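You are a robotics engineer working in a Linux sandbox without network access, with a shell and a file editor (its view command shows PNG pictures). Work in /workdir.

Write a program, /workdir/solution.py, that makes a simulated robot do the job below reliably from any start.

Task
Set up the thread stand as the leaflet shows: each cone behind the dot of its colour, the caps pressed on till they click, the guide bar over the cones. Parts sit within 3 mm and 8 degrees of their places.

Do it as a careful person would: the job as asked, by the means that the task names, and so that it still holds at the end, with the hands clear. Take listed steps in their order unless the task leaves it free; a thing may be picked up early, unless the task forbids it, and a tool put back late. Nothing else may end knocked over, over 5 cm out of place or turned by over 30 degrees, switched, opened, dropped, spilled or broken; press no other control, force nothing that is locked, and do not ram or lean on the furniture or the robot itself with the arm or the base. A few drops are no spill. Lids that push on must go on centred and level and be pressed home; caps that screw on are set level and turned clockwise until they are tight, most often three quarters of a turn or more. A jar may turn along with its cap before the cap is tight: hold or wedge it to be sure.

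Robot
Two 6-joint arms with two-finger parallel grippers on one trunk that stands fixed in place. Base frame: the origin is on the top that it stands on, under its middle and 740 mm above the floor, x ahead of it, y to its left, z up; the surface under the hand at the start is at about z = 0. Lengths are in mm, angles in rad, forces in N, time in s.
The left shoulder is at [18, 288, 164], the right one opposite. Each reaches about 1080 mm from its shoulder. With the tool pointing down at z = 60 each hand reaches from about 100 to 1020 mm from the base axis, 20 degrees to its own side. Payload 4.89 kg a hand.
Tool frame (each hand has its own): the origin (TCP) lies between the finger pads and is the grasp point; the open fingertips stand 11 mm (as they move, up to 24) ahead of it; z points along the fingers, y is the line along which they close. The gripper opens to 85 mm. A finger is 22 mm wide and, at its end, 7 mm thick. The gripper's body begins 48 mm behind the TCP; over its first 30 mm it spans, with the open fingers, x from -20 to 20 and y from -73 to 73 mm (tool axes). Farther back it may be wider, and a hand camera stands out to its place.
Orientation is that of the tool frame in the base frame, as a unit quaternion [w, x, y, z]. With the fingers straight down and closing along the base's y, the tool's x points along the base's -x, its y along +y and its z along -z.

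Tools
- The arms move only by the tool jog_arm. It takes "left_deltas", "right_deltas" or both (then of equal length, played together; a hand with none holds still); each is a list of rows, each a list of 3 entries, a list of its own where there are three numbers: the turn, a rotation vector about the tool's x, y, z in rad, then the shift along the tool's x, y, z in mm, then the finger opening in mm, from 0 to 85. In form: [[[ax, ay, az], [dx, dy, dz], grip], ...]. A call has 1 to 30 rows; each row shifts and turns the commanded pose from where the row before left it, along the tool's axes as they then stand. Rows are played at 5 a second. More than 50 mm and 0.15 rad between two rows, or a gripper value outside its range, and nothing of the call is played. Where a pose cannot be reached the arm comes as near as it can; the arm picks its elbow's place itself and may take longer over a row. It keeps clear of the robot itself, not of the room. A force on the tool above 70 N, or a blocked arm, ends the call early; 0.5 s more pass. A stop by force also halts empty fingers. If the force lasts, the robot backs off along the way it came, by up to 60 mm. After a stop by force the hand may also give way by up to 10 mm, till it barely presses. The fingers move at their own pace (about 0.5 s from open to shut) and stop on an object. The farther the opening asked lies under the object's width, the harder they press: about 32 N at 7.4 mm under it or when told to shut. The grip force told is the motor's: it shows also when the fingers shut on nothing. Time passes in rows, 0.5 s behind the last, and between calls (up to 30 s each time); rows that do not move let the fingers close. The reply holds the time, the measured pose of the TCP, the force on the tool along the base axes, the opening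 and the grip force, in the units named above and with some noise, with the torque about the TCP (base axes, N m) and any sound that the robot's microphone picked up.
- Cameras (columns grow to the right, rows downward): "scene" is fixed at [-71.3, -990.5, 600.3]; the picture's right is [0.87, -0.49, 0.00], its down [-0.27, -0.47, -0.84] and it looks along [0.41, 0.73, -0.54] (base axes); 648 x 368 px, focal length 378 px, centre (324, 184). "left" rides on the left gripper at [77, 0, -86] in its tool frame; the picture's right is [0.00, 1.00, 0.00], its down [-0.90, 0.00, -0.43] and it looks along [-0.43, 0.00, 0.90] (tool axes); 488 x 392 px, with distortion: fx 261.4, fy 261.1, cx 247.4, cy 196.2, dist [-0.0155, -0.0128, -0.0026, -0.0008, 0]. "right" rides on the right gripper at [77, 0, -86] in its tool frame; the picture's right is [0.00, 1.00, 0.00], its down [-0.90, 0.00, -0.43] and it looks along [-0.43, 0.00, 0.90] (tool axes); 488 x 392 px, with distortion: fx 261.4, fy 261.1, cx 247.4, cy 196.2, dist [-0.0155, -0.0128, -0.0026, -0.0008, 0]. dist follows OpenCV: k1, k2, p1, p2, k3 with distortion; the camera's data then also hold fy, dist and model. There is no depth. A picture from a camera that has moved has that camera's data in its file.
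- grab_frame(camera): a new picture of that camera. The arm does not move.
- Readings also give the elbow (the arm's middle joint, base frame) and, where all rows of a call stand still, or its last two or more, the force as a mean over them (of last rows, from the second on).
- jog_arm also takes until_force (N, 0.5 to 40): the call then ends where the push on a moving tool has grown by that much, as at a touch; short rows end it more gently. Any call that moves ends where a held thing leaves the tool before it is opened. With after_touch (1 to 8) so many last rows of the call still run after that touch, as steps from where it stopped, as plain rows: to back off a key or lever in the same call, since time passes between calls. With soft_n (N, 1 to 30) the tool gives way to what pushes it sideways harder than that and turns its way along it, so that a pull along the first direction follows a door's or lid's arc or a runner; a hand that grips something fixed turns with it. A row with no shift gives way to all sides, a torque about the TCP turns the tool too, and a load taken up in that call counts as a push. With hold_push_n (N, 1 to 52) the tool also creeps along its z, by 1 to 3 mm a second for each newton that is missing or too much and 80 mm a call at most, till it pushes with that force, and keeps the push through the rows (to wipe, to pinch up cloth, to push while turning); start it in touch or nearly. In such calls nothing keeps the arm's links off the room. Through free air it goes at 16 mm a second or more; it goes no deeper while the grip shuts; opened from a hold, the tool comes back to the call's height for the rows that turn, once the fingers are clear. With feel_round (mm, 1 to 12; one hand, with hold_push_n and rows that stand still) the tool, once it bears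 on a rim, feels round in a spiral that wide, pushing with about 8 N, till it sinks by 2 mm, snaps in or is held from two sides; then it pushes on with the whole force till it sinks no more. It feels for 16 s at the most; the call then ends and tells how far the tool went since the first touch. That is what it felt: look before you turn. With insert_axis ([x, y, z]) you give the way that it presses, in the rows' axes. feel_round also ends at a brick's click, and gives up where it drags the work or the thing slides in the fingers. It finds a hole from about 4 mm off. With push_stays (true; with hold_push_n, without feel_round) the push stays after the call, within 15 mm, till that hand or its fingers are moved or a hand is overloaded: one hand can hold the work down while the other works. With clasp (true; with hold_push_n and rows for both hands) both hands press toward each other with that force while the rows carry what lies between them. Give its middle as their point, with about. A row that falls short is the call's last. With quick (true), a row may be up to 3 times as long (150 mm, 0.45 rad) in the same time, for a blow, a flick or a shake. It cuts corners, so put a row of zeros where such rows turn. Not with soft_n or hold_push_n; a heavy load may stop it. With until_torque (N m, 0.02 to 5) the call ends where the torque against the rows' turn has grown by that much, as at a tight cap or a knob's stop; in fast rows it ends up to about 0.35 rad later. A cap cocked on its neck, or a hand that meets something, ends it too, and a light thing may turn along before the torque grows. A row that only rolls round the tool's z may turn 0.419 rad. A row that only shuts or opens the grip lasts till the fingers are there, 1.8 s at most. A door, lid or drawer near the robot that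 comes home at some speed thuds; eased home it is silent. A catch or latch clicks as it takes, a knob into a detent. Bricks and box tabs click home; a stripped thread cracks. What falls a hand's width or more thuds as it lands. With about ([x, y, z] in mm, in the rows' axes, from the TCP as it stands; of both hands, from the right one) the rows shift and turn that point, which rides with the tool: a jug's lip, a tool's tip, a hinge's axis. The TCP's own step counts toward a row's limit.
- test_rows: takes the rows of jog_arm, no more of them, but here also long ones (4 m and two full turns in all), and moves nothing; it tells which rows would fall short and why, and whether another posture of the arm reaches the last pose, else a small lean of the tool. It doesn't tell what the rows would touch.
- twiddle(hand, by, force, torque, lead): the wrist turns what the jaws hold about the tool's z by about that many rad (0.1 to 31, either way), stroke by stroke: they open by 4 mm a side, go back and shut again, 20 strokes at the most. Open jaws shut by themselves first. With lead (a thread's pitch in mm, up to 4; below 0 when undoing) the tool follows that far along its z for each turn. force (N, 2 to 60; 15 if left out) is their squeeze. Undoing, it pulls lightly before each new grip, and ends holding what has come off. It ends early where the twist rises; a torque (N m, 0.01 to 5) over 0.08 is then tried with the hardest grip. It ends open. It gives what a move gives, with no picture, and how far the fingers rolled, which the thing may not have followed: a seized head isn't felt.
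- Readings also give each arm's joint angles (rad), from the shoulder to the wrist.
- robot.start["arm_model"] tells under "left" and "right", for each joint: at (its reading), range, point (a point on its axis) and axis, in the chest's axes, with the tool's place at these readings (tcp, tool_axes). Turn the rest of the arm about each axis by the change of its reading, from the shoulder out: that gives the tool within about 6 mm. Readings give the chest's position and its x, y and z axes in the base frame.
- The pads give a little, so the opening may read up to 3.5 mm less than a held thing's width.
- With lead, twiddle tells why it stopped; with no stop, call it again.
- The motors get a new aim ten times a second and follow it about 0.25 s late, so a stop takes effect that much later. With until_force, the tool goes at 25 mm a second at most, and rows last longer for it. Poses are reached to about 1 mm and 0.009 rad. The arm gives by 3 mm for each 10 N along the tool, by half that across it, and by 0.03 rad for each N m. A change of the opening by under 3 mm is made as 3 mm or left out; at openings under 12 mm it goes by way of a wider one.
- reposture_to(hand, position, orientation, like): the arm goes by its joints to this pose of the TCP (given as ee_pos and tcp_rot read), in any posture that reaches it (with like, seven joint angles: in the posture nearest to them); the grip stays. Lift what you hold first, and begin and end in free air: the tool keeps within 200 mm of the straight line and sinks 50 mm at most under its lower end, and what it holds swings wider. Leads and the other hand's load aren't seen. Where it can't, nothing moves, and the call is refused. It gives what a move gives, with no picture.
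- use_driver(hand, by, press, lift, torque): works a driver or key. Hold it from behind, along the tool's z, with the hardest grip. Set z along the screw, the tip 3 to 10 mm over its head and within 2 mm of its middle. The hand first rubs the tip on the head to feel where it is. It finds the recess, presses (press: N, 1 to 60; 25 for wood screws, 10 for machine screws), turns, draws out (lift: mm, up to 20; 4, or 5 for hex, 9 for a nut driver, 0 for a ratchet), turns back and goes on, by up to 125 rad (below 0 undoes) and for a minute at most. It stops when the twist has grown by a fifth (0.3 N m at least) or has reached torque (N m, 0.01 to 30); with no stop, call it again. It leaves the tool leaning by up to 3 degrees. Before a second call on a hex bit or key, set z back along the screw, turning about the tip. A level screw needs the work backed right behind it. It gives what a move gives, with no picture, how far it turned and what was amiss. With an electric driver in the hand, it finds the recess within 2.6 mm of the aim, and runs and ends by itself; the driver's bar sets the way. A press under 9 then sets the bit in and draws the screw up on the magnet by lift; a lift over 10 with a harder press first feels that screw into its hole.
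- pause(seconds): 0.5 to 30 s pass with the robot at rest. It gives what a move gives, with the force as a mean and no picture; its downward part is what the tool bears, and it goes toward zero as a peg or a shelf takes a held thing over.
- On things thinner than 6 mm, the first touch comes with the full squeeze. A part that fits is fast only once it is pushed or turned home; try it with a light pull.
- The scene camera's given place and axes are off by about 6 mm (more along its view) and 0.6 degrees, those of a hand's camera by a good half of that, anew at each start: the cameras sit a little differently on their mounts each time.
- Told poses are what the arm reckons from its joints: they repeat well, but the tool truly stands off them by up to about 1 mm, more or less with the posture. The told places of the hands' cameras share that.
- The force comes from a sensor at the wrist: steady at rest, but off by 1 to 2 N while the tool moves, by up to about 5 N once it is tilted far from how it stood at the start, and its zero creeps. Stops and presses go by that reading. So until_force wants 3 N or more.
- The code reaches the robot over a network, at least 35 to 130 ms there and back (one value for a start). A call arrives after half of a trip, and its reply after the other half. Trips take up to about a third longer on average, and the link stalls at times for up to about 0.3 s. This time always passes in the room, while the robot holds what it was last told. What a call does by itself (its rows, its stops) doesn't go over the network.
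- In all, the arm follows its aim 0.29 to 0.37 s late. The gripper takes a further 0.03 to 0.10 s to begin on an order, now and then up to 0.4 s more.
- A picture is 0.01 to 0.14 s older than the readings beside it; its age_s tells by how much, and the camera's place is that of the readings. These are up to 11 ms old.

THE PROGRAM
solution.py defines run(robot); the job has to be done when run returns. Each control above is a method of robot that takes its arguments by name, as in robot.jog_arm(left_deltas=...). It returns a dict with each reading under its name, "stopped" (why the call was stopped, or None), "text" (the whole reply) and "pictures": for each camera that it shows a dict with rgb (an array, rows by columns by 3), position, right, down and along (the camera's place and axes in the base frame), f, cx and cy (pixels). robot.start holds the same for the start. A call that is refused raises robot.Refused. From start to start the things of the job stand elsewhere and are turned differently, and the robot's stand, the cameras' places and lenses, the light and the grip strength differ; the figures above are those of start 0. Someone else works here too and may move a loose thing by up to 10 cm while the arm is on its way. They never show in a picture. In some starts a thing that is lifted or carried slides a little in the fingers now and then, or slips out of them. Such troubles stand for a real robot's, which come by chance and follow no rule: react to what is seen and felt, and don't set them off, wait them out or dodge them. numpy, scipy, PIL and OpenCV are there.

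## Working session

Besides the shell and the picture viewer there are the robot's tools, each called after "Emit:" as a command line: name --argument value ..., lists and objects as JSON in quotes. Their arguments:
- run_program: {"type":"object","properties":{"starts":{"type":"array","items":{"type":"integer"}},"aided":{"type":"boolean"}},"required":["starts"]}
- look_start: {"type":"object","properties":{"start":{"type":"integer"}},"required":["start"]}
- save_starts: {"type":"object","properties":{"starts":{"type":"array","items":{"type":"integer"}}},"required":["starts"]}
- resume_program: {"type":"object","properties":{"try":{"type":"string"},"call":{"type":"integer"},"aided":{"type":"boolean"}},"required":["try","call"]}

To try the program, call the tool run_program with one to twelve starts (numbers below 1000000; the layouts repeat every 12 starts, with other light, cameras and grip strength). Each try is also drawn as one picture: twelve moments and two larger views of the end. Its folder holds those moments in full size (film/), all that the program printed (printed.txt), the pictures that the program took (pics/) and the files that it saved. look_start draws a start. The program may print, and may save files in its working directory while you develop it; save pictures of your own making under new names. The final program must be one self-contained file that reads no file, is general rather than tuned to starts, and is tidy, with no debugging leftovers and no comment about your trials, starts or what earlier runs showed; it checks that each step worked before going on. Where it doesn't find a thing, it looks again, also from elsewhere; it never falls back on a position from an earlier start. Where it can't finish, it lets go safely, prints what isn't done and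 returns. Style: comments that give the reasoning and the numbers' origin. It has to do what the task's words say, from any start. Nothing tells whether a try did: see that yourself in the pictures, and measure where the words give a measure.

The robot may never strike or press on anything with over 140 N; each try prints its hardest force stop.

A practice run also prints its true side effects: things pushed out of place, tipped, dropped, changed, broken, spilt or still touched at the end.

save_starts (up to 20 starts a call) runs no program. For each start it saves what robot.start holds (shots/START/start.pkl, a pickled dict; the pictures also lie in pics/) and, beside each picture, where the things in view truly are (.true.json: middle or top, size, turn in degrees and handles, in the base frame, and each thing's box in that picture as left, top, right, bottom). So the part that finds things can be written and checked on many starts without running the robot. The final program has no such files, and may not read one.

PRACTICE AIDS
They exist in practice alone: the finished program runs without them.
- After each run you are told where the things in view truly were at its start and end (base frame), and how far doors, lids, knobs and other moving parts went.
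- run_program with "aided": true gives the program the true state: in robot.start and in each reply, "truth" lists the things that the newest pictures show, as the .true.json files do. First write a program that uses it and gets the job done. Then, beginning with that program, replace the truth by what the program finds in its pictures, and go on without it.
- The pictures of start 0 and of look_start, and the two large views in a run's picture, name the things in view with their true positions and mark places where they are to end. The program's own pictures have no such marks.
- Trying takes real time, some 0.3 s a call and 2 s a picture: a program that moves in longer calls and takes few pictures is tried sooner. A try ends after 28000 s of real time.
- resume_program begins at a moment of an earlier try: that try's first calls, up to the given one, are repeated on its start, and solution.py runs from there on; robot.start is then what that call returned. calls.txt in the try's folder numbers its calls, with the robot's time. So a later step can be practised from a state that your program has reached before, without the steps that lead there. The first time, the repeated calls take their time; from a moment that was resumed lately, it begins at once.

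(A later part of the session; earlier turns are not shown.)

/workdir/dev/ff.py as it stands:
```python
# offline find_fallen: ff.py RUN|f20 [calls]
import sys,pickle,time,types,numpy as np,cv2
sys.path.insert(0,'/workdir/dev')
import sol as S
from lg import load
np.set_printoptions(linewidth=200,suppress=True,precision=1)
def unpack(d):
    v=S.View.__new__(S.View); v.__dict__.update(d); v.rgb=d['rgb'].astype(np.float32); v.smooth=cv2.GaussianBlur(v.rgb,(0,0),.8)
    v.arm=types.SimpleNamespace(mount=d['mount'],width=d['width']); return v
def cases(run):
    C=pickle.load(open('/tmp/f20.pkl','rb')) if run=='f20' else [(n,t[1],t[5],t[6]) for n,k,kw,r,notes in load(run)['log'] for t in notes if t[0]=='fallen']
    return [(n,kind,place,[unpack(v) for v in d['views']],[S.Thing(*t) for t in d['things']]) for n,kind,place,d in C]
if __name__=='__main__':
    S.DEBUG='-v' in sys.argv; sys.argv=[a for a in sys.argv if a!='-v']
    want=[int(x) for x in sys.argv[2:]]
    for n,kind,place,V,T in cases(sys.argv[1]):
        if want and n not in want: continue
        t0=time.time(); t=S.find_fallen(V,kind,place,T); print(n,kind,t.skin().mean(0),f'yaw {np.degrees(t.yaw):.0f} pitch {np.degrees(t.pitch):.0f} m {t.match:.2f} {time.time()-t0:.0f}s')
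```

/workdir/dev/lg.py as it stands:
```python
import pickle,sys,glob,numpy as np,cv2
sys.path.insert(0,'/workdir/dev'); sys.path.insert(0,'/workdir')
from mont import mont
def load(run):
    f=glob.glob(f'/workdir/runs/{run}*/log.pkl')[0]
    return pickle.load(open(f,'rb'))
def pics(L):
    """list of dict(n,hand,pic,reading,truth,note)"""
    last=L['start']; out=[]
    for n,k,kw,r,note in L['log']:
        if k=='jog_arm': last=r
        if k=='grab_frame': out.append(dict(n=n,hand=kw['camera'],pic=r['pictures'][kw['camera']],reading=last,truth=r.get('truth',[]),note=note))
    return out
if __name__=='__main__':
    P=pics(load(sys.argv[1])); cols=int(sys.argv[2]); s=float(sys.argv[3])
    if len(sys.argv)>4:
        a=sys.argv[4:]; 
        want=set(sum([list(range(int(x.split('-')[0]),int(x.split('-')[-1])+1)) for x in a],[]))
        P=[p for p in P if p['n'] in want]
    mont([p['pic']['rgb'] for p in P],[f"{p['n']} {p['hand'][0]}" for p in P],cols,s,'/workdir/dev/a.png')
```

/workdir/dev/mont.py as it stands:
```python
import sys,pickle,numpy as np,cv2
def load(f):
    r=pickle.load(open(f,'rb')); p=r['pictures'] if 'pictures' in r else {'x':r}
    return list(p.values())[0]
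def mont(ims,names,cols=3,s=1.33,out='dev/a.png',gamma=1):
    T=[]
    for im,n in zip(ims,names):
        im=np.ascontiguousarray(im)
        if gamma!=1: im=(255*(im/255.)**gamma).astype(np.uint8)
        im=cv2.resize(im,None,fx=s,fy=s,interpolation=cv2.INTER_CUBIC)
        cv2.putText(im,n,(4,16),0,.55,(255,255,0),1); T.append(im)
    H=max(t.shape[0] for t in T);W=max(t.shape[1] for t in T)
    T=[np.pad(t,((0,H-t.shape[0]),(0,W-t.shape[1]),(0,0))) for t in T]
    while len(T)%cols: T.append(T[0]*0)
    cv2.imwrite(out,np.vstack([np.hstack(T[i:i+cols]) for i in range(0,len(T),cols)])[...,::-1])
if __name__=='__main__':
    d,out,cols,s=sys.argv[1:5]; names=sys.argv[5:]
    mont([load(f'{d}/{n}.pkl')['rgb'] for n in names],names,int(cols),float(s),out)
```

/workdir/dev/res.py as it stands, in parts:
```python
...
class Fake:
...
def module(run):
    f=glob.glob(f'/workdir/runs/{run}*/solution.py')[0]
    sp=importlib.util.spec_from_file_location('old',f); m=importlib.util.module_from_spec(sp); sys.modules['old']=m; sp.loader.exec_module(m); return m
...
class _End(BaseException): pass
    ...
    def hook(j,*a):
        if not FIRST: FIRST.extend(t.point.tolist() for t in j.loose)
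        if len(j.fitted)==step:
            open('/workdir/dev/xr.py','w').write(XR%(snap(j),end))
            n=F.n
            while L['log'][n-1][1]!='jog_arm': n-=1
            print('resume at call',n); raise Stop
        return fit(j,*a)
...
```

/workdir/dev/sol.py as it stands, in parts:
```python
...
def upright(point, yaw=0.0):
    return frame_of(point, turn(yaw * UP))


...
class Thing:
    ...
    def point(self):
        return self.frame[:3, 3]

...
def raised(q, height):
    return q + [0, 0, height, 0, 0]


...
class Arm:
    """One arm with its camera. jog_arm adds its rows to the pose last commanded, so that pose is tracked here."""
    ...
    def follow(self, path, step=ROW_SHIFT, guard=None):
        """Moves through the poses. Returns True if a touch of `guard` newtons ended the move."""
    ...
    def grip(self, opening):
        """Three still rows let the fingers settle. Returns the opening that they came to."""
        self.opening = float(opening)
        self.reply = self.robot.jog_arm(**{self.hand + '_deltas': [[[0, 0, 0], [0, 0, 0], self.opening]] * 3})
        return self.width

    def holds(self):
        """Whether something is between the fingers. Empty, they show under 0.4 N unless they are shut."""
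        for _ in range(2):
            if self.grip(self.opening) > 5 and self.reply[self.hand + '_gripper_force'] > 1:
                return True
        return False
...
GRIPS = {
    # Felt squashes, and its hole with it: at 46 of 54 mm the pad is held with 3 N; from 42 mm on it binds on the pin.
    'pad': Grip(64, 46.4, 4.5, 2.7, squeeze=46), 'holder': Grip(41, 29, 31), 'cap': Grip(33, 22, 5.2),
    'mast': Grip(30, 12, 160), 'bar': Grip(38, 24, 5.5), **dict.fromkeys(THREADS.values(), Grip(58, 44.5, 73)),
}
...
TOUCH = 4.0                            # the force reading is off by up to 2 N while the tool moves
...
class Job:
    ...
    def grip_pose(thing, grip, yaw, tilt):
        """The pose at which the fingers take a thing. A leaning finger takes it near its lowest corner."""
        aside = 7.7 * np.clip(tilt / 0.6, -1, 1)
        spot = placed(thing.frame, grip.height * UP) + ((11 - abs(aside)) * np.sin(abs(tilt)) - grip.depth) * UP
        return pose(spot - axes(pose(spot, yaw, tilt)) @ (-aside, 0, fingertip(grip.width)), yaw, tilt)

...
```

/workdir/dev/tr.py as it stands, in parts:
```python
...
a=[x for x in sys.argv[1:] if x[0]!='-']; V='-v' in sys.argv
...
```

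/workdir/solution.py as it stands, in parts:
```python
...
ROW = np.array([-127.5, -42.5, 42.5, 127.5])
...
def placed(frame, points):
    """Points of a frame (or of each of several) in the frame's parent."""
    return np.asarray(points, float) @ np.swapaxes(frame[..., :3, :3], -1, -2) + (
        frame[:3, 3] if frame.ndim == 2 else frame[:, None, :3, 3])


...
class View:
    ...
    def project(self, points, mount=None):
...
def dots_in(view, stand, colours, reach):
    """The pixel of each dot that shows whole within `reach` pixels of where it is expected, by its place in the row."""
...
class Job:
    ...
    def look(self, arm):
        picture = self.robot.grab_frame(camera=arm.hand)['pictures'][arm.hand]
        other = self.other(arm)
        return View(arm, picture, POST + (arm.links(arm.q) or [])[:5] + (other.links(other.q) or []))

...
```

```bash
cd /workdir/dev; python3 - <<'EOF'
import sys; sys.path.insert(0,'/workdir/dev')
from lg import *
ims=[];lab=[]
for run,ns in (('026_start52',(73,76)),('026_start55',(132,135)),('026_start59',(119,122))):
    for p in pics(load(run)):
        if p['n'] in ns: ims.append(p['pic']['rgb']); lab.append(f"{run[-2:]} {p['n']}")
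mont(ims,lab,3,1,'/workdir/dev/a.png')
EOF
python3 tr.py 026_start55 0 330 | cut -c1-170 | head -70
```

```text
69   # strays bar [[39.01, -770.225], [288.327, -767.991], [171.319, -769.494], [200.312, -222.479], [240.333, -143.278], [197.917, -13.667]]
85   # fallen bar [-5.0 -764.5 26.0 lean 0.0 -0.0] 3.14 0.09 [39.01, -770.225]
97   # fallen bar [251.1 -774.4 -0.5 lean 0.0 0.0] -0.00 0.17 [288.327, -767.991]
109   # fallen bar [164.0 -775.0 -0.3 lean 0.0 0.0] -0.00 0.17 [171.319, -769.494]
118   # fallen bar [144.0 -268.0 3.6 lean 0.0 0.0] -0.00 0.21 [200.312, -222.479]
130   # fallen bar [253.7 -142.1 0.4 lean -0.8 -0.0] -0.01 0.62 [240.333, -143.278]
133   # locate pad [265.2 86.4 0.0 lean 0.0 0.0] 0.94
136   # locate pad [265.5 86.5 -0.2 lean 0.0 0.0] 0.81
136 t286 r 3 g 46.0 [265.4  85.5  22.4] w 48.4 gf 7.5 F [0.  0.4 1.1] stopped in row 3 (right hand): the held thing left the tool; the comma
137 t287 r 3 g 46.0 [265.5  85.6  22.8] w 48.4 gf 8.1 F [-0.6 -0.2  2.1] stopped in row 3 (right hand): the held thing left the tool; the comma
138 t289 r 5 g 46.0 [265.6  85.4  61.6] w 47.6 gf 0.1 F [-0.2  0.2  0.8] stopped in row 5 (right hand): the held thing left the tool; the comma
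141   # trouble pad the pad slipped out of the fingers
181   # check pad [370.2 -222.3 18.3 lean 0.0 0.0] 0.00
181   # strays pad [[264.401, 84.725], [468.615, -768.198], [571.066, -764.223], [265.784, 85.583]]
193   # fallen pad [264.1 84.9 -0.2 lean 0.0 0.0] -0.00 0.98 [264.401, 84.725]
193   # strays bar [[197.032, -14.677], [219.066, -131.551], [199.768, -226.435], [265.784, 85.583]]
205   # fallen bar [252.7 -57.8 -0.2 lean 0.0 0.0] -0.00 0.42 [197.032, -14.677]
225   # fallen bar [253.7 -142.1 -0.1 lean 0.0 0.0] -0.00 0.63 [219.066, -131.551]
228   # locate pad [265.1 86.4 -0.2 lean 0.0 0.0] 0.94
231   # locate pad [265.0 86.0 -0.3 lean 0.0 0.0] 0.85
237   # load pad [370.4 -222.6 183.7 lean 0.4 -0.0] [0.181, 0.05, -0.083, 0.001] 0.79
242   # trouble pad the dots are not where they were
246 t476 r 11 g 46.0 [ 117.7 -166.7   22.5] w 46.7 gf 3.3 F [0.1 1.  1.3] stopped in row 8 (right hand): the force on the tool changed by as muc
285   # check pad [369.9 -222.7 18.3 lean 0.0 0.0] 0.00
285   # strays bar [[199.031, -185.562], [199.878, -247.336], [239.262, -142.4], [117.157, -166.554]]
297   # fallen bar [253.8 -142.0 -0.1 lean 0.0 0.0] -0.00 0.58 [199.031, -185.562]
300   # locate pad [116.6 -166.4 0.0 lean 0.0 0.0] 0.94
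303   # locate pad [117.4 -166.5 -0.2 lean 0.0 0.0] 0.81
309   # load pad [370.6 -222.7 184.2 lean 0.4 -0.1] [-0.672, 0.23, 0.105, 0.005] 0.80
314   # load pad [370.9 -222.8 142.2 lean 0.1 -0.0] [-0.242, -0.249, -0.006, 0.005] 0.83
318   # check pad [370.8 -222.1 18.5 lean 0.0 0.0] 0.85
323   # locate pad [342.4 264.6 0.0 lean 0.0 0.0] 0.94
326   # locate pad [343.4 264.6 -0.1 lean 0.0 0.0] 0.78
```

View /workdir/dev/a.png

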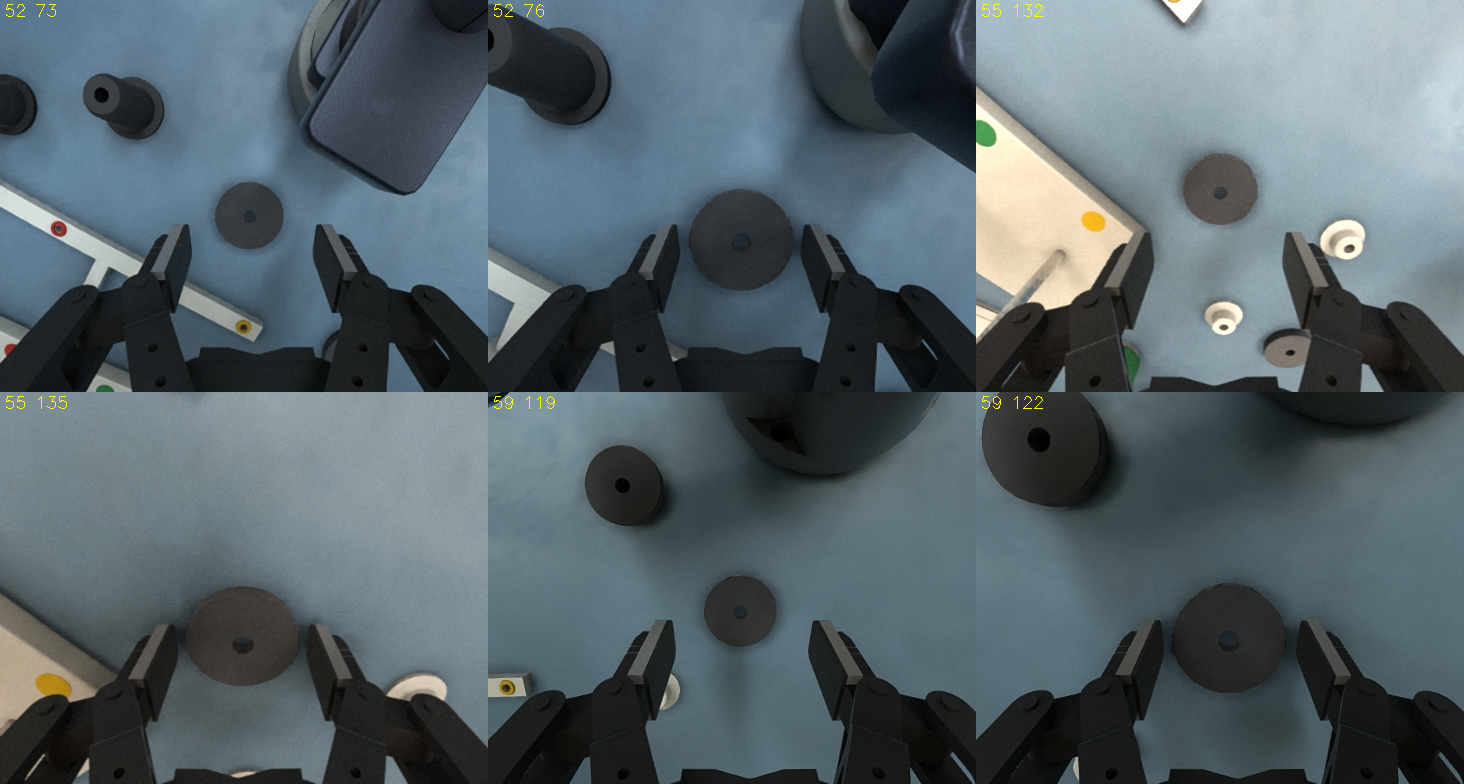

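```bash
cd /workdir/dev; cat > ev.py <<'EOF'
# ev.py RUN... : troubles, pecks, large in-hand shifts, low matches
from lg import *
import os
for pat in sys.argv[1:]:
  for run in sorted(os.path.basename(p) for p in glob.glob('/workdir/runs/'+pat+'*')):
    L=load(run); out=[]
    for n,k,kw,r,notes in L['log']:
        for t in notes:
            if t[0]=='trouble': out.append(f'{n} T[{t[2][:40]}]')
            if t[0]=='peck': out.append(f'{n} peck {t[1]} z{t[3][2]:.0f}')
            if t[0]=='load' and (np.abs(t[3][:3]).max()>1.6 or abs(t[3][3])>.02 or t[4]<.5): out.append(f'{n} load {t[1]} {np.round(t[3],1).tolist()} {t[4]:.2f}')
            if t[0]=='seat' and (abs(t[2])>1.6 or (t[1]=='cap' and not t[3])): out.append(f'{n} seat {t[1]} {t[2]:.1f} {t[3]}')
            if t[0]=='check' and .15<t[3]<.4: out.append(f'{n} check {t[1]} {t[3]:.2f}')
            if t[0]=='locate' and .3<t[3]<.55: out.append(f'{n} locate {t[1]} {t[3]:.2f}')
            if t[0]=='fallen': out.append(f'{n} f {t[1]} p{np.degrees(t[3]):.0f} {t[4]:.2f}')
        if k=='jog_arm':
            for l in r['text'].split('\n'):
                if 'leant' in l: out.append(f'{n} {l[:90]}')
    print(run[4:],'; '.join(out))
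EOF
python3 ev.py 024_start48 024_start5 026
```

```text
start48 296 T[the holder is not where it was]; 342 f holder p-0 0.90
start50 189 T[the holder is not where it was]; 237 f holder p-0 0.97; 376 seat green 1.8 0; 518 seat cap -2.0 1
start51 82 T[the pad slipped out of the fingers]; 131 f pad p-0 0.82; 532 peck mast z-0; 538 peck mast z0; 568 load bar [-0.1, -0.4, 1.0, -0.0] 0.86; 570 seat bar 2.3 0
start52 82 T[the pad slipped out of the fingers]; 136 f pad p-0 0.96; 497 load green [0.0, 0.3, 0.0, 0.0] 0.47
start53 81 f bar p-0 0.75; 169 peck pad z-4; 284 load blue [-0.3, -1.6, 0.3, -0.0] 0.73; 373 locate cap 0.52; 501 peck bar z-0; 507 peck bar z0; 513 peck bar z-0
start54 181 peck pad z-3; 229 T[the holder slipped out of the fingers]; 280 f holder p101 0.76; 301 T[the holder had fallen and is stood up fi]; 355 f holder p102 0.81; 364 T[the holder had fallen and is stood up fi]; 418 f holder p103 0.80; 430 f bar p-78 0.51; 439 T[the holder had fallen and is stood up fi]; 440 T[no free place for the holder]; 441 T[no free place for the holder]; 442 T[no free place for the holder]; 443 T[no free place for the holder]; 444 T[no free place for the holder]; 445 T[no free place for the holder]
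start55 85 f bar p180 0.09; 97 f bar p-0 0.17; 109 f bar p-0 0.17; 118 f bar p-0 0.21; 130 f bar p-1 0.62; 141 T[the pad slipped out of the fingers]; 193 f pad p-0 0.98; 205 f bar p-0 0.42; 225 f bar p-0 0.63; 242 T[the dots are not where they were]; 297 f bar p-0 0.58; 356 T[the fingers shut to 55.7 mm on the pad]; 405 f bar p-0 0.60
start56 131 peck pad z-1; 371 locate cap 0.54; 488 locate cap 0.53; 581 T[the bar is not where it was]; 630 f bar p-0 0.80
start57 421 T[the holder slipped out of the fingers]; 472 f holder p-0 0.91; 507 T[the blue slipped out of the fingers]; 558 f blue p-0 0.64; 570 load blue [0.5, -0.1, -0.5, 0.0] 0.47; 575 load blue [0.0, 0.2, -0.3, 0.0] 0.48; 577 seat blue -2.0 0; 595 load red [-0.8, -0.0, -0.1, 0.0] 0.30; 600 load red [-0.0, -0.6, 0.2, 0.0] 0.29; 600 T[the red does not sit in the fingers as i]; 605 T[the red slipped out of the fingers]; 656 f red p-0 0.57; 675 seat red -2.1 0
start58 101 T[the pad is not where it was]; 150 f pad p82 0.28; 158 f pad p-0 0.86; 328 peck pad z-4; 631 seat cap -2.8 1; 804 seat cap -1.7 1
start59 128 T[the pad slipped out of the fingers]; 176 f pad p-0 0.98
```

```bash
cd /workdir/dev; grep -c "slipped" ../runs/01[2-9]*/printed.txt | grep -v ":0"; grep -h "slipped" ../runs/01[2-9]*/printed.txt | sort | uniq -c
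cat > x3.py <<'EOF'

def run(robot):
    h = 'right' if robot.start['right_ee_pos'][2] < 100 else 'left'
    arm = Arm(robot, h); arm.opening = 64.0
    def show():
        r = arm.reply
        T = robot.grab_frame(camera=h)['truth']
        u = min((u for u in T if u['name'] == 'felt pad'), key=lambda u: np.linalg.norm(np.subtract(u['centre'], r[h+'_ee_pos'])))
        print(r[h+'_ee_pos'], r[h+'_width'], r[h+'_gripper_force'], r[h+'_contact_force'], u['centre'], u['tilt'], u['size'], (r['stopped'] or '')[:50])
    show(); arm.grip(46); show(); arm.grip(46); show()
    for i in range(8):
        arm.follow([raised(arm.q, 5)], 10); show()
EOF
./build.sh dev/x3.py
```

```text
../runs/018_start41/printed.txt:1
../runs/018_start42/printed.txt:3
../runs/018_start45/printed.txt:1
../runs/018_start46/printed.txt:3
      1 cap: the cap slipped out of the fingers
      1 green: the green slipped out of the fingers
      5 pad: the pad slipped out of the fingers
      1 yellow: the yellow slipped out of the fingers
```

Emit:
resume_program --try "026_start52" --call 75 --aided true

```text
start 52: the program ran to its end; ended at 113 s after 21 calls; force stops 0; side effects: ts pad2 is still touched; picture: runs/027_start52/film.png
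truly, at the start (base frame, mm): thread stand base middle [379.0, -84.0, 74.0], turned -85.0 degrees; felt pad middle [402.0, 323.0, 5.0], turned 38.0 degrees; cone holder middle [102.0, -134.0, 24.0], turned 2.0 degrees; yellow thread cone middle [505.0, -403.0, 53.0], turned -96.0 degrees; felt pad middle [219.0, 363.0, 5.0], turned 121.0 degrees; cone holder middle [305.0, -543.0, 24.0], turned 90.0 degrees; green thread cone middle [431.0, 144.0, 53.0], turned -91.0 degrees; felt pad middle [130.0, -16.0, 5.0], turned 55.0 degrees; cone holder middle [219.0, -437.0, 24.0], turned -153.0 degrees; red thread cone middle [402.0, -352.0, 53.0], turned -87.0 degrees; felt pad middle [195.0, 128.0, 5.0], turned -126.0 degrees; cone holder middle [149.0, -223.0, 24.0], turned -60.0 degrees; blue thread cone middle [453.0, 227.0, 53.0], turned -117.0 degrees; square mast middle [549.0, -515.0, 111.0], turned -59.0 degrees; thread guide bar middle [245.0, -100.0, 13.0], turned -90.0 degrees; spool cap middle [323.0, 206.0, 8.0], turned -91.0 degrees
truly, at the end (base frame, mm): thread stand base middle [379.0, -84.0, 74.0], turned -85.0 degrees; felt pad middle [402.0, 323.0, 5.0], turned 38.0 degrees; cone holder middle [102.0, -134.0, 24.0], turned 2.0 degrees; yellow thread cone middle [505.0, -403.0, 53.0], turned -96.0 degrees; felt pad middle [219.0, 363.0, 5.0], turned 121.0 degrees; cone holder middle [305.0, -543.0, 24.0], turned 90.0 degrees; green thread cone middle [431.0, 144.0, 53.0], turned -91.0 degrees; felt pad middle [130.0, -17.0, 44.0], turned 52.0 degrees; cone holder middle [219.0, -437.0, 24.0], turned -153.0 degrees; red thread cone middle [402.0, -352.0, 53.0], turned -87.0 degrees; felt pad middle [195.0, 128.0, 5.0], turned -126.0 degrees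; cone holder middle [149.0, -223.0, 24.0], turned -60.0 degrees; blue thread cone middle [453.0, 227.0, 53.0], turned -117.0 degrees; square mast middle [549.0, -515.0, 111.0], turned -59.0 degrees; thread guide bar middle [245.0, -100.0, 13.0], turned -90.0 degrees; spool cap middle [323.0, 206.0, 8.0], turned -91.0 degrees
[133.5, -14.8, 24.6] 64.0 0.1 [1.3, -0.5, 0.1] [130.0, -16.0, 5.0] 0 [54.0, 54.0, 9.0] 
[133.6, -14.9, 24.3] 47.1 9.9 [0.7, -0.3, -0.4] [130.0, -16.0, 5.0] 0 [54.0, 54.0, 9.0] stopped in row 3 (right hand): the held thing left
[133.6, -14.9, 24.8] 46.7 2.6 [1.1, -0.8, 1.5] [130.0, -16.0, 5.0] 0 [54.0, 54.0, 9.0] 
[133.5, -14.9, 28.8] 46.7 2.3 [0.6, -1.0, -0.8] [130.0, -16.0, 9.0] 0 [54.0, 54.0, 9.0] 
[133.4, -15.0, 34.2] 46.7 1.8 [0.5, -0.9, -0.7] [130.0, -16.0, 14.0] 0 [54.0, 54.0, 9.0] 
[133.5, -14.8, 39.6] 46.7 3.1 [0.6, -0.4, -0.2] [130.0, -16.0, 19.0] 0 [54.0, 54.0, 9.0] 
[133.6, -15.0, 44.3] 46.7 2.1 [0.7, -0.6, -0.6] [130.0, -16.0, 24.0] 0 [54.0, 54.0, 9.0] 
[133.6, -14.9, 49.4] 46.7 2.4 [0.3, -0.9, -0.7] [130.0, -16.0, 29.0] 0 [54.0, 54.0, 9.0] 
[133.4, -15.1, 54.7] 46.7 2.7 [0.7, -0.9, -0.8] [130.0, -17.0, 34.0] 0 [54.0, 54.0, 9.0] 
[133.3, -15.1, 59.4] 46.7 2.3 [0.5, -0.9, -0.7] [130.0, -17.0, 39.0] 0 [54.0, 54.0, 9.0] 
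[133.2, -15.4, 64.6] 46.7 2.0 [0.4, -0.9, -0.3] [130.0, -17.0, 44.0] 0 [54.0, 54.0, 9.0] 
cpu 0
```

```bash
cd /workdir/dev; cat > x3.py <<'EOF'

def run(robot):
    h = 'right' if robot.start['right_ee_pos'][2] < 100 else 'left'
    arm = Arm(robot, h); arm.opening = 64.0; q0 = arm.q; rng = np.random.default_rng(1)
    def pad():
        T = robot.grab_frame(camera=h)['truth']
        return min((u for u in T if u['name'] == 'felt pad'), key=lambda u: np.linalg.norm(np.subtract(u['centre'], arm.point)))
    arm.follow([raised(arm.q, 30)]); u = pad()
    for sq in (46, 43, 40):
        out = []
        for i in range(14):
            t = Thing('pad', upright([*(u['centre'][:2] + rng.normal(0, .6, 2)), 0]))
            q = Job.grip_pose(t, GRIPS['pad'], q0[3], (0, .3)[i % 2])
            arm.follow([raised(q, 25)]); arm.follow([q], 5, TOUCH)
            arm.grip(sq); a = bool(arm.reply['stopped']); arm.holds(); b = bool(arm.reply['stopped']); w, g = arm.width, arm.reply[h + '_gripper_force']
            arm.load = t; s = ''
            try:
                arm.follow([raised(arm.q, 40)], 10); arm.follow([raised(q, 45) + [0, 0, 0, .4, 0], raised(q, 80), raised(q, 45), raised(q, 6)])
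                u2 = pad(); s = f"t{u2['tilt']}z{u2['centre'][2] - arm.point[2] + q[2]:.0f}"
                arm.follow([raised(q, 1)], 5)
            except Trouble: s = 'SLIP'
            arm.load = None; arm.grip(64); arm.follow([raised(q, 30)]); u = pad()
            out.append(f"{'x' * a}{'y' * b}{w}/{g} {s}")
        print(sq, ' | '.join(out))
EOF
./build.sh dev/x3.py
```

```text
(no output)
```

Emit:
resume_program --try "026_start52" --call 75 --aided true

```text
start 52: the program ran to its end; ended at 687 s after 460 calls; force stops 0; side effects: none; picture: runs/028_start52/film.png
truly, at the start (base frame, mm): thread stand base middle [379.0, -84.0, 74.0], turned -85.0 degrees; felt pad middle [402.0, 323.0, 5.0], turned 38.0 degrees; cone holder middle [102.0, -134.0, 24.0], turned 2.0 degrees; yellow thread cone middle [505.0, -403.0, 53.0], turned -96.0 degrees; felt pad middle [219.0, 363.0, 5.0], turned 121.0 degrees; cone holder middle [305.0, -543.0, 24.0], turned 90.0 degrees; green thread cone middle [431.0, 144.0, 53.0], turned -91.0 degrees; felt pad middle [130.0, -16.0, 5.0], turned 55.0 degrees; cone holder middle [219.0, -437.0, 24.0], turned -153.0 degrees; red thread cone middle [402.0, -352.0, 53.0], turned -87.0 degrees; felt pad middle [195.0, 128.0, 5.0], turned -126.0 degrees; cone holder middle [149.0, -223.0, 24.0], turned -60.0 degrees; blue thread cone middle [453.0, 227.0, 53.0], turned -117.0 degrees; square mast middle [549.0, -515.0, 111.0], turned -59.0 degrees; thread guide bar middle [245.0, -100.0, 13.0], turned -90.0 degrees; spool cap middle [323.0, 206.0, 8.0], turned -91.0 degrees
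truly, at the end (base frame, mm): thread stand base middle [379.0, -84.0, 74.0], turned -85.0 degrees; felt pad middle [402.0, 323.0, 5.0], turned 38.0 degrees; cone holder middle [102.0, -134.0, 24.0], turned 2.0 degrees; yellow thread cone middle [505.0, -403.0, 53.0], turned -96.0 degrees; felt pad middle [219.0, 363.0, 5.0], turned 121.0 degrees; cone holder middle [305.0, -543.0, 24.0], turned 90.0 degrees; green thread cone middle [431.0, 144.0, 53.0], turned -91.0 degrees; felt pad middle [106.0, -9.0, 5.0], turned 45.0 degrees; cone holder middle [219.0, -437.0, 24.0], turned -153.0 degrees; red thread cone middle [402.0, -352.0, 53.0], turned -87.0 degrees; felt pad middle [195.0, 128.0, 5.0], turned -126.0 degrees; cone holder middle [149.0, -223.0, 24.0], turned -60.0 degrees; blue thread cone middle [453.0, 227.0, 53.0], turned -117.0 degrees; square mast middle [549.0, -515.0, 111.0], turned -59.0 degrees; thread guide bar middle [245.0, -100.0, 13.0], turned -90.0 degrees; spool cap middle [323.0, 206.0, 8.0], turned -91.0 degrees
46 44.5/3.8 t0z4 | 44.5/3.5 t0z5 | 46.7/2.6 t0z4 | xy47.1/2.8 t0z4 | x45.6/3.1 t0z5 | x46.4/1.8 t0z4 | x46.7/1.8 t0z5 | 46.4/2.2 t1z3 | xy47.1/9.6 SLIP | xy47.7/3.5 t0z3 | x45.6/2.9 t0z5 | 44.8/3.6 t0z3 | xy48.5/3.1 t0z5 | x46.4/2.6 t0z4
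43 42.4/5.3 t0z4 | 44.1/4.2 t0z3 | 44.1/3.6 t0z5 | 44.1/3.9 t0z4 | xy44.8/10.7 SLIP | 42.0/5.4 t0z4 | 42.0/5.0 t0z4 | 44.1/3.7 t0z4 | 44.1/4.4 t0z4 | 42.4/5.5 t0z4 | xy44.8/4.4 SLIP | 44.1/3.6 t0z4 | 44.1/3.6 t0z4 | 44.1/3.6 t0z3
40 41.6/5.2 t0z5 | 39.5/7.6 t1z3 | 41.6/5.2 t0z5 | 40.5/6.9 t0z4 | 41.6/4.8 t0z4 | 39.1/7.1 t0z4 | 39.5/7.1 t0z5 | 39.1/7.7 t0z4 | 41.6/5.2 t1z5 | y41.6/9.6 SLIP | y41.6/6.5 t0z5 | 40.9/5.8 t0z5 | 40.9/5.4 t0z5 | x41.2/5.3 t0z5
cpu 2
```

```bash
cd /workdir/dev; for a in "026_start53 164 178" "026_start54 176 190" "026_start56 126 139" "026_start58 323 337"; do python3 tr.py $a -v | grep -v "pic\| g 64" | cut -c1-110; echo; done
```

```text
165   # load pad [397.5 129.3 184.4 lean 0.1 0.4] [-0.986, -0.947, -0.15, 0.002] 0.73
165 t235 l 1 g 46.0 [396.3 130.9 202.9] w 44.5 gf 3.5 F [-0.3 -0.2  0.5] 
166 t237 l 2 g 46.0 [395.9 130.5 185. ] w 44.5 gf 3.2 F [-0.1 -0.2  0.7] 
167 t238 l 1 g 46.0 [395.6 130.5 176.1] w 44.5 gf 3.4 F [ 0.3 -0.3  0.5] 
168 t240 l 8 g 46.0 [395.8 130.8 168.6] w 43.9 gf 3.3 F [0.4 0.8 0. ] stopped in row 8 (left hand): the force 
169   # peck pad (0, 0) [-0.082, 0.135, -4.045]
169 t242 l 4 g 46.0 [395.4 131.1 202.8] w 44.5 gf 3.4 F [ 0.3  0.2 -0.1] 
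171   # load pad [396.4 130.1 179.4 lean -0.1 0.0] [-0.369, -0.155, -0.158, 0.003] 0.75
171 t243 l 1 g 46.0 [395.5 131.1 202.6] w 44.5 gf 2.4 F [ 0.1  0.6 -0.1] 
172 t244 l 2 g 46.0 [395.9 130.9 184.7] w 44.5 gf 3.4 F [0.4 0.3 0.6] 
173 t245 l 1 g 46.0 [396.3 131.9 176.2] w 44.5 gf 3.7 F [-0.1 -0.3  1.1] 
174 t248 l 8 g 46.0 [396.6 131.8 164.8] w 44.5 gf 3.3 F [ 0.  -0.5 -0.1] 
176   # load pad [396.8 130.8 141.6 lean 0.3 0.1] [0.753, 0.085, -0.21, 0.006] 0.85

177   # load pad [320.2 77.8 184.3 lean 0.4 -0.1] [0.855, 0.41, 0.278, 0.001] 0.91
177 t180 l 1 g 46.0 [328.3  76.4 204.9] w 47.1 gf 2.5 F [-1.1 -0.5 -1.1] 
178 t181 l 2 g 46.0 [328.   76.5 187.1] w 47.1 gf 2.0 F [-0.4 -0.7 -0.8] 
179 t182 l 1 g 46.0 [328.2  76.4 178.5] w 47.1 gf 2.4 F [-0.5 -0.4 -0.6] 
180 t184 l 8 g 46.0 [328.5  76.  172. ] w 47.1 gf 2.1 F [-1.   0.5 -1. ] stopped in row 8 (left hand): the for
181   # peck pad (0, 0) [0.413, -0.37, -3.034]
181 t186 l 4 g 46.0 [328.3  75.7 205.1] w 47.1 gf 2.1 F [-0.8 -0.8 -1.5] 
183   # load pad [321.7 76.3 179.7 lean -0.2 -0.2] [0.065, 0.107, -0.172, -0.001] 0.93
183 t187 l 1 g 46.0 [328.3  75.7 204.9] w 47.1 gf 2.7 F [-0.6 -0.6 -1.7] 
184 t188 l 2 g 46.0 [327.2  77.  186.9] w 47.1 gf 2.5 F [-0.6 -0.7 -1. ] 
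185 t189 l 1 g 46.0 [328.7  76.  179.1] w 47.1 gf 2.5 F [-0.8 -0.4 -1. ] 
186 t192 l 8 g 46.0 [328.5  76.1 167.5] w 47.1 gf 1.6 F [-0.5  0.  -1. ] 
188   # load pad [321.9 76.3 142.2 lean 0.4 -0.1] [-0.133, -0.323, -0.147, -0.0] 0.88

127   # load pad [370.6 -57.9 181.6 lean 0.6 -0.1] [0.502, 0.086, 0.749, 0.012] 0.60
127 t169 l 1 g 46.0 [372.1 -58.3 200.8] w 44.8 gf 2.8 F [-0.1  0.2 -0.5] 
128 t171 l 2 g 46.0 [372.4 -57.  184.4] w 44.8 gf 3.1 F [ 1.1  0.3 -0.5] 
129 t172 l 1 g 46.0 [372.3 -58.3 176.1] w 44.8 gf 2.7 F [0.6 0.4 0. ] 
130 t174 l 8 g 46.0 [371.8 -58.  171.1] w 44.8 gf 2.4 F [ 0.2  1.3 -0.1] stopped in row 6 (left hand): the for
131   # peck pad (0, 0) [-0.503, -0.343, -0.924]
131 t175 l 4 g 46.0 [372.3 -58.3 202.6] w 44.8 gf 2.6 F [ 0.4  0.4 -1.2] 
133   # load pad [372.6 -58.2 178.9 lean 0.6 0.1] [-0.003, 0.086, 0.616, 0.015] 0.80
133 t176 l 1 g 46.0 [373.  -57.8 202.6] w 44.8 gf 2.7 F [0.  0.7 0.2] 
134 t178 l 2 g 46.0 [371.5 -57.8 184.5] w 44.8 gf 3.2 F [1.1 0.8 0.4] 
135 t179 l 1 g 46.0 [372.4 -57.1 177.2] w 44.8 gf 3.0 F [0.  0.  0.1] 
136 t181 l 8 g 46.0 [372.4 -57.3 165.6] w 44.8 gf 2.9 F [ 0.1  0.3 -0.4] 
138   # load pad [373.3 -57.1 141.6 lean 0.9 0.1] [-0.481, 0.11, 0.305, 0.017] 0.87

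324   # load pad [348.2 89.6 183.6 lean 0.4 0.1] [-0.821, 0.759, 0.146, 0.004] 0.88
324 t317 l 1 g 46.0 [348.2  89.4 203.6] w 47.3 gf 3.0 F [0.2 0.7 0.1] 
325 t319 l 2 g 46.0 [347.4  89.1 185.6] w 47.3 gf 1.9 F [0.3 0.8 0.2] 
326 t320 l 1 g 46.0 [347.8  88.1 177.2] w 47.3 gf 2.4 F [0.2 0.5 0.1] 
327 t322 l 8 g 46.0 [348.1  88.6 169.9] w 46.8 gf 2.2 F [0.4 1.4 0.4] stopped in row 8 (left hand): the force 
328   # peck pad (0, 0) [0.207, -0.45, -3.543]
328 t324 l 4 g 46.0 [348.2  88.3 203.5] w 47.3 gf 2.1 F [ 0.1  0.4 -0.1] 
330   # load pad [348.5 88.5 179.5 lean -0.0 0.1] [-0.064, -0.447, 0.152, 0.002] 0.79
330 t325 l 1 g 46.0 [348.1  89.6 203.3] w 47.3 gf 2.1 F [-0.1  0.4  0. ] 
331 t327 l 2 g 46.0 [347.3  89.3 185.1] w 47.3 gf 2.2 F [0.3 0.2 0. ] 
332 t328 l 1 g 46.0 [348.1  90.1 177.3] w 47.3 gf 2.3 F [ 0.4  0.4 -0.1] 
333 t330 l 8 g 46.0 [347.9  90.1 165.8] w 47.3 gf 2.8 F [ 0.4  0.6 -0.3] 
335   # load pad [348.5 90.1 141.9 lean -0.0 0.1] [-0.343, -0.179, -0.138, -0.0] 0.85
```

```bash
cd /workdir/dev; cat sh.py | head -30; python3 - <<'EOF'
import sys; sys.path.insert(0,'/workdir/dev')
from lg import *
ims=[];lab=[]
for run,ns in (('026_start57',(594,599,569)),('026_start55',(236,241,313))):
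    for p in pics(load(run)):
        if p['n'] in ns: ims.append(p['pic']['rgb']); lab.append(f"{run[-2:]} {p['n']}")
mont(ims,lab,3,1,'/workdir/dev/a.png')
EOF
```

```text
# sh.py RUN calls... : the fits of the fallen parts drawn into their views
from ff import *
from mont import mont
from off import draw
ims=[]; want=[int(x) for x in sys.argv[2:]]
for n,k,kw,r,notes in load(sys.argv[1])['log']:
    for t in notes:
        if t[0]=='fallen' and n in want:
            for d in t[6]['views']:
                v=unpack(d); th=S.Thing(t[1],t[2]); im=draw(v,[th],2); u=v.project(th.skin().mean(0))*2
                x,y=np.clip(u.astype(int)-170,0,[976-340,784-340]); ims.append(im[y:y+340,x:x+340])
mont(ims,['']*len(ims),4,1,'/workdir/dev/a.png')
```

View /workdir/dev/a.png

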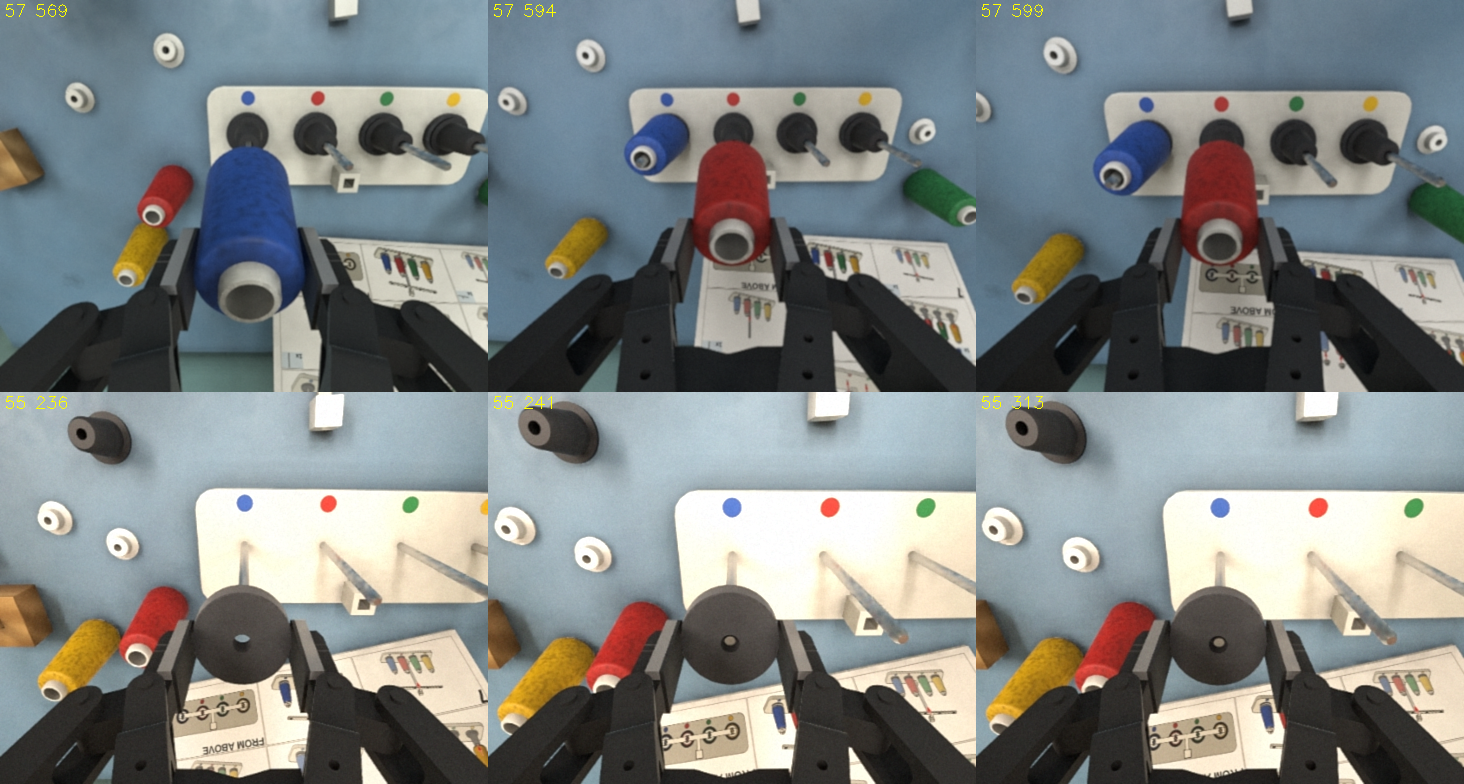

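```bash
cd /workdir/dev; cat > rp.py <<'EOF'
# replay a try offline with its own solution.py up to call N (the call N+1 raises); gives module, job, views by call
import sys,numpy as np,io,contextlib
sys.path.insert(0,'/workdir/dev')
from res import *
np.set_printoptions(linewidth=200,suppress=True,precision=2)
def replay(run,N,hook=None):
    L=load(run); m=module(run); V={}; J=[]
    class F(Fake):
        def __getattr__(s,k):
            f=Fake.__getattr__(s,k)
            def call(**kw):
                if s.n>=N: raise Stop
                return f(**kw)
            return call
    f=F(L); look=m.Job.look
    def lk(j,arm):
        v=look(j,arm); V[f.n]=v; v.mount0=arm.mount.copy(); v.stand0=j.stand
        return v
    m.Job.look=lk; j=m.Job(f)
    if hook: hook(m,j,f)
    try:
        with contextlib.redirect_stdout(io.StringIO()): j.run()
    except Stop: pass
    return m,j,V
PAL=np.array([(90,120,160),(40,40,40),(255,255,255),(160,100,40),(255,0,0),(0,200,0),(0,0,255),(255,255,0),(200,0,200),(0,0,0)],np.uint8)
EOF
cat > /tmp/t.py <<'EOF'
import sys; sys.path.insert(0,'/workdir/dev')
from rp import *
from mont import mont
m,j,V=replay('026_start55',241)
v=V[241]; print(v.arm.table_tint, v.arm.table_light, v.rgb[120,300], m.dots_in(v,v.stand0,j.colours,10))
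for i,c in enumerate(j.colours[:3]):
    u=v.project(m.placed(v.stand0.frame,(0,m.ROW[i],m.DOT_Z))).astype(int); print(c,u,v.rgb[u[1],u[0]],v.labels[u[1],u[0]-14:u[0]+15:2])
ks=[k for k in V if k<35][:10]
S=[V[241]]+[V[k] for k in ks if abs(V[k].tool[1,3])<250][:4]
mont([v.rgb.astype(np.uint8) for v in S]+[PAL[v.labels] for v in S],['']*10,len(S),.6,'/workdir/dev/a.png')
EOF
python3 /tmp/t.py
```

```text
[-0.09  0.04] 5.216022 [254. 255. 253.] {2: array([437.36, 115.57])}
6 [243 115] [ 98. 135. 219.] [8 8 0 6 6 6 6 6 6 6 6 6 8 8 8]
4 [341 115] [255.  85.  71.] [8 8 2 4 4 4 4 4 4 4 4 4 2 2 8]
5 [437 115] [ 85. 170.  93.] [2 2 2 5 5 5 5 5 5 5 5 5 2 2 2]
```

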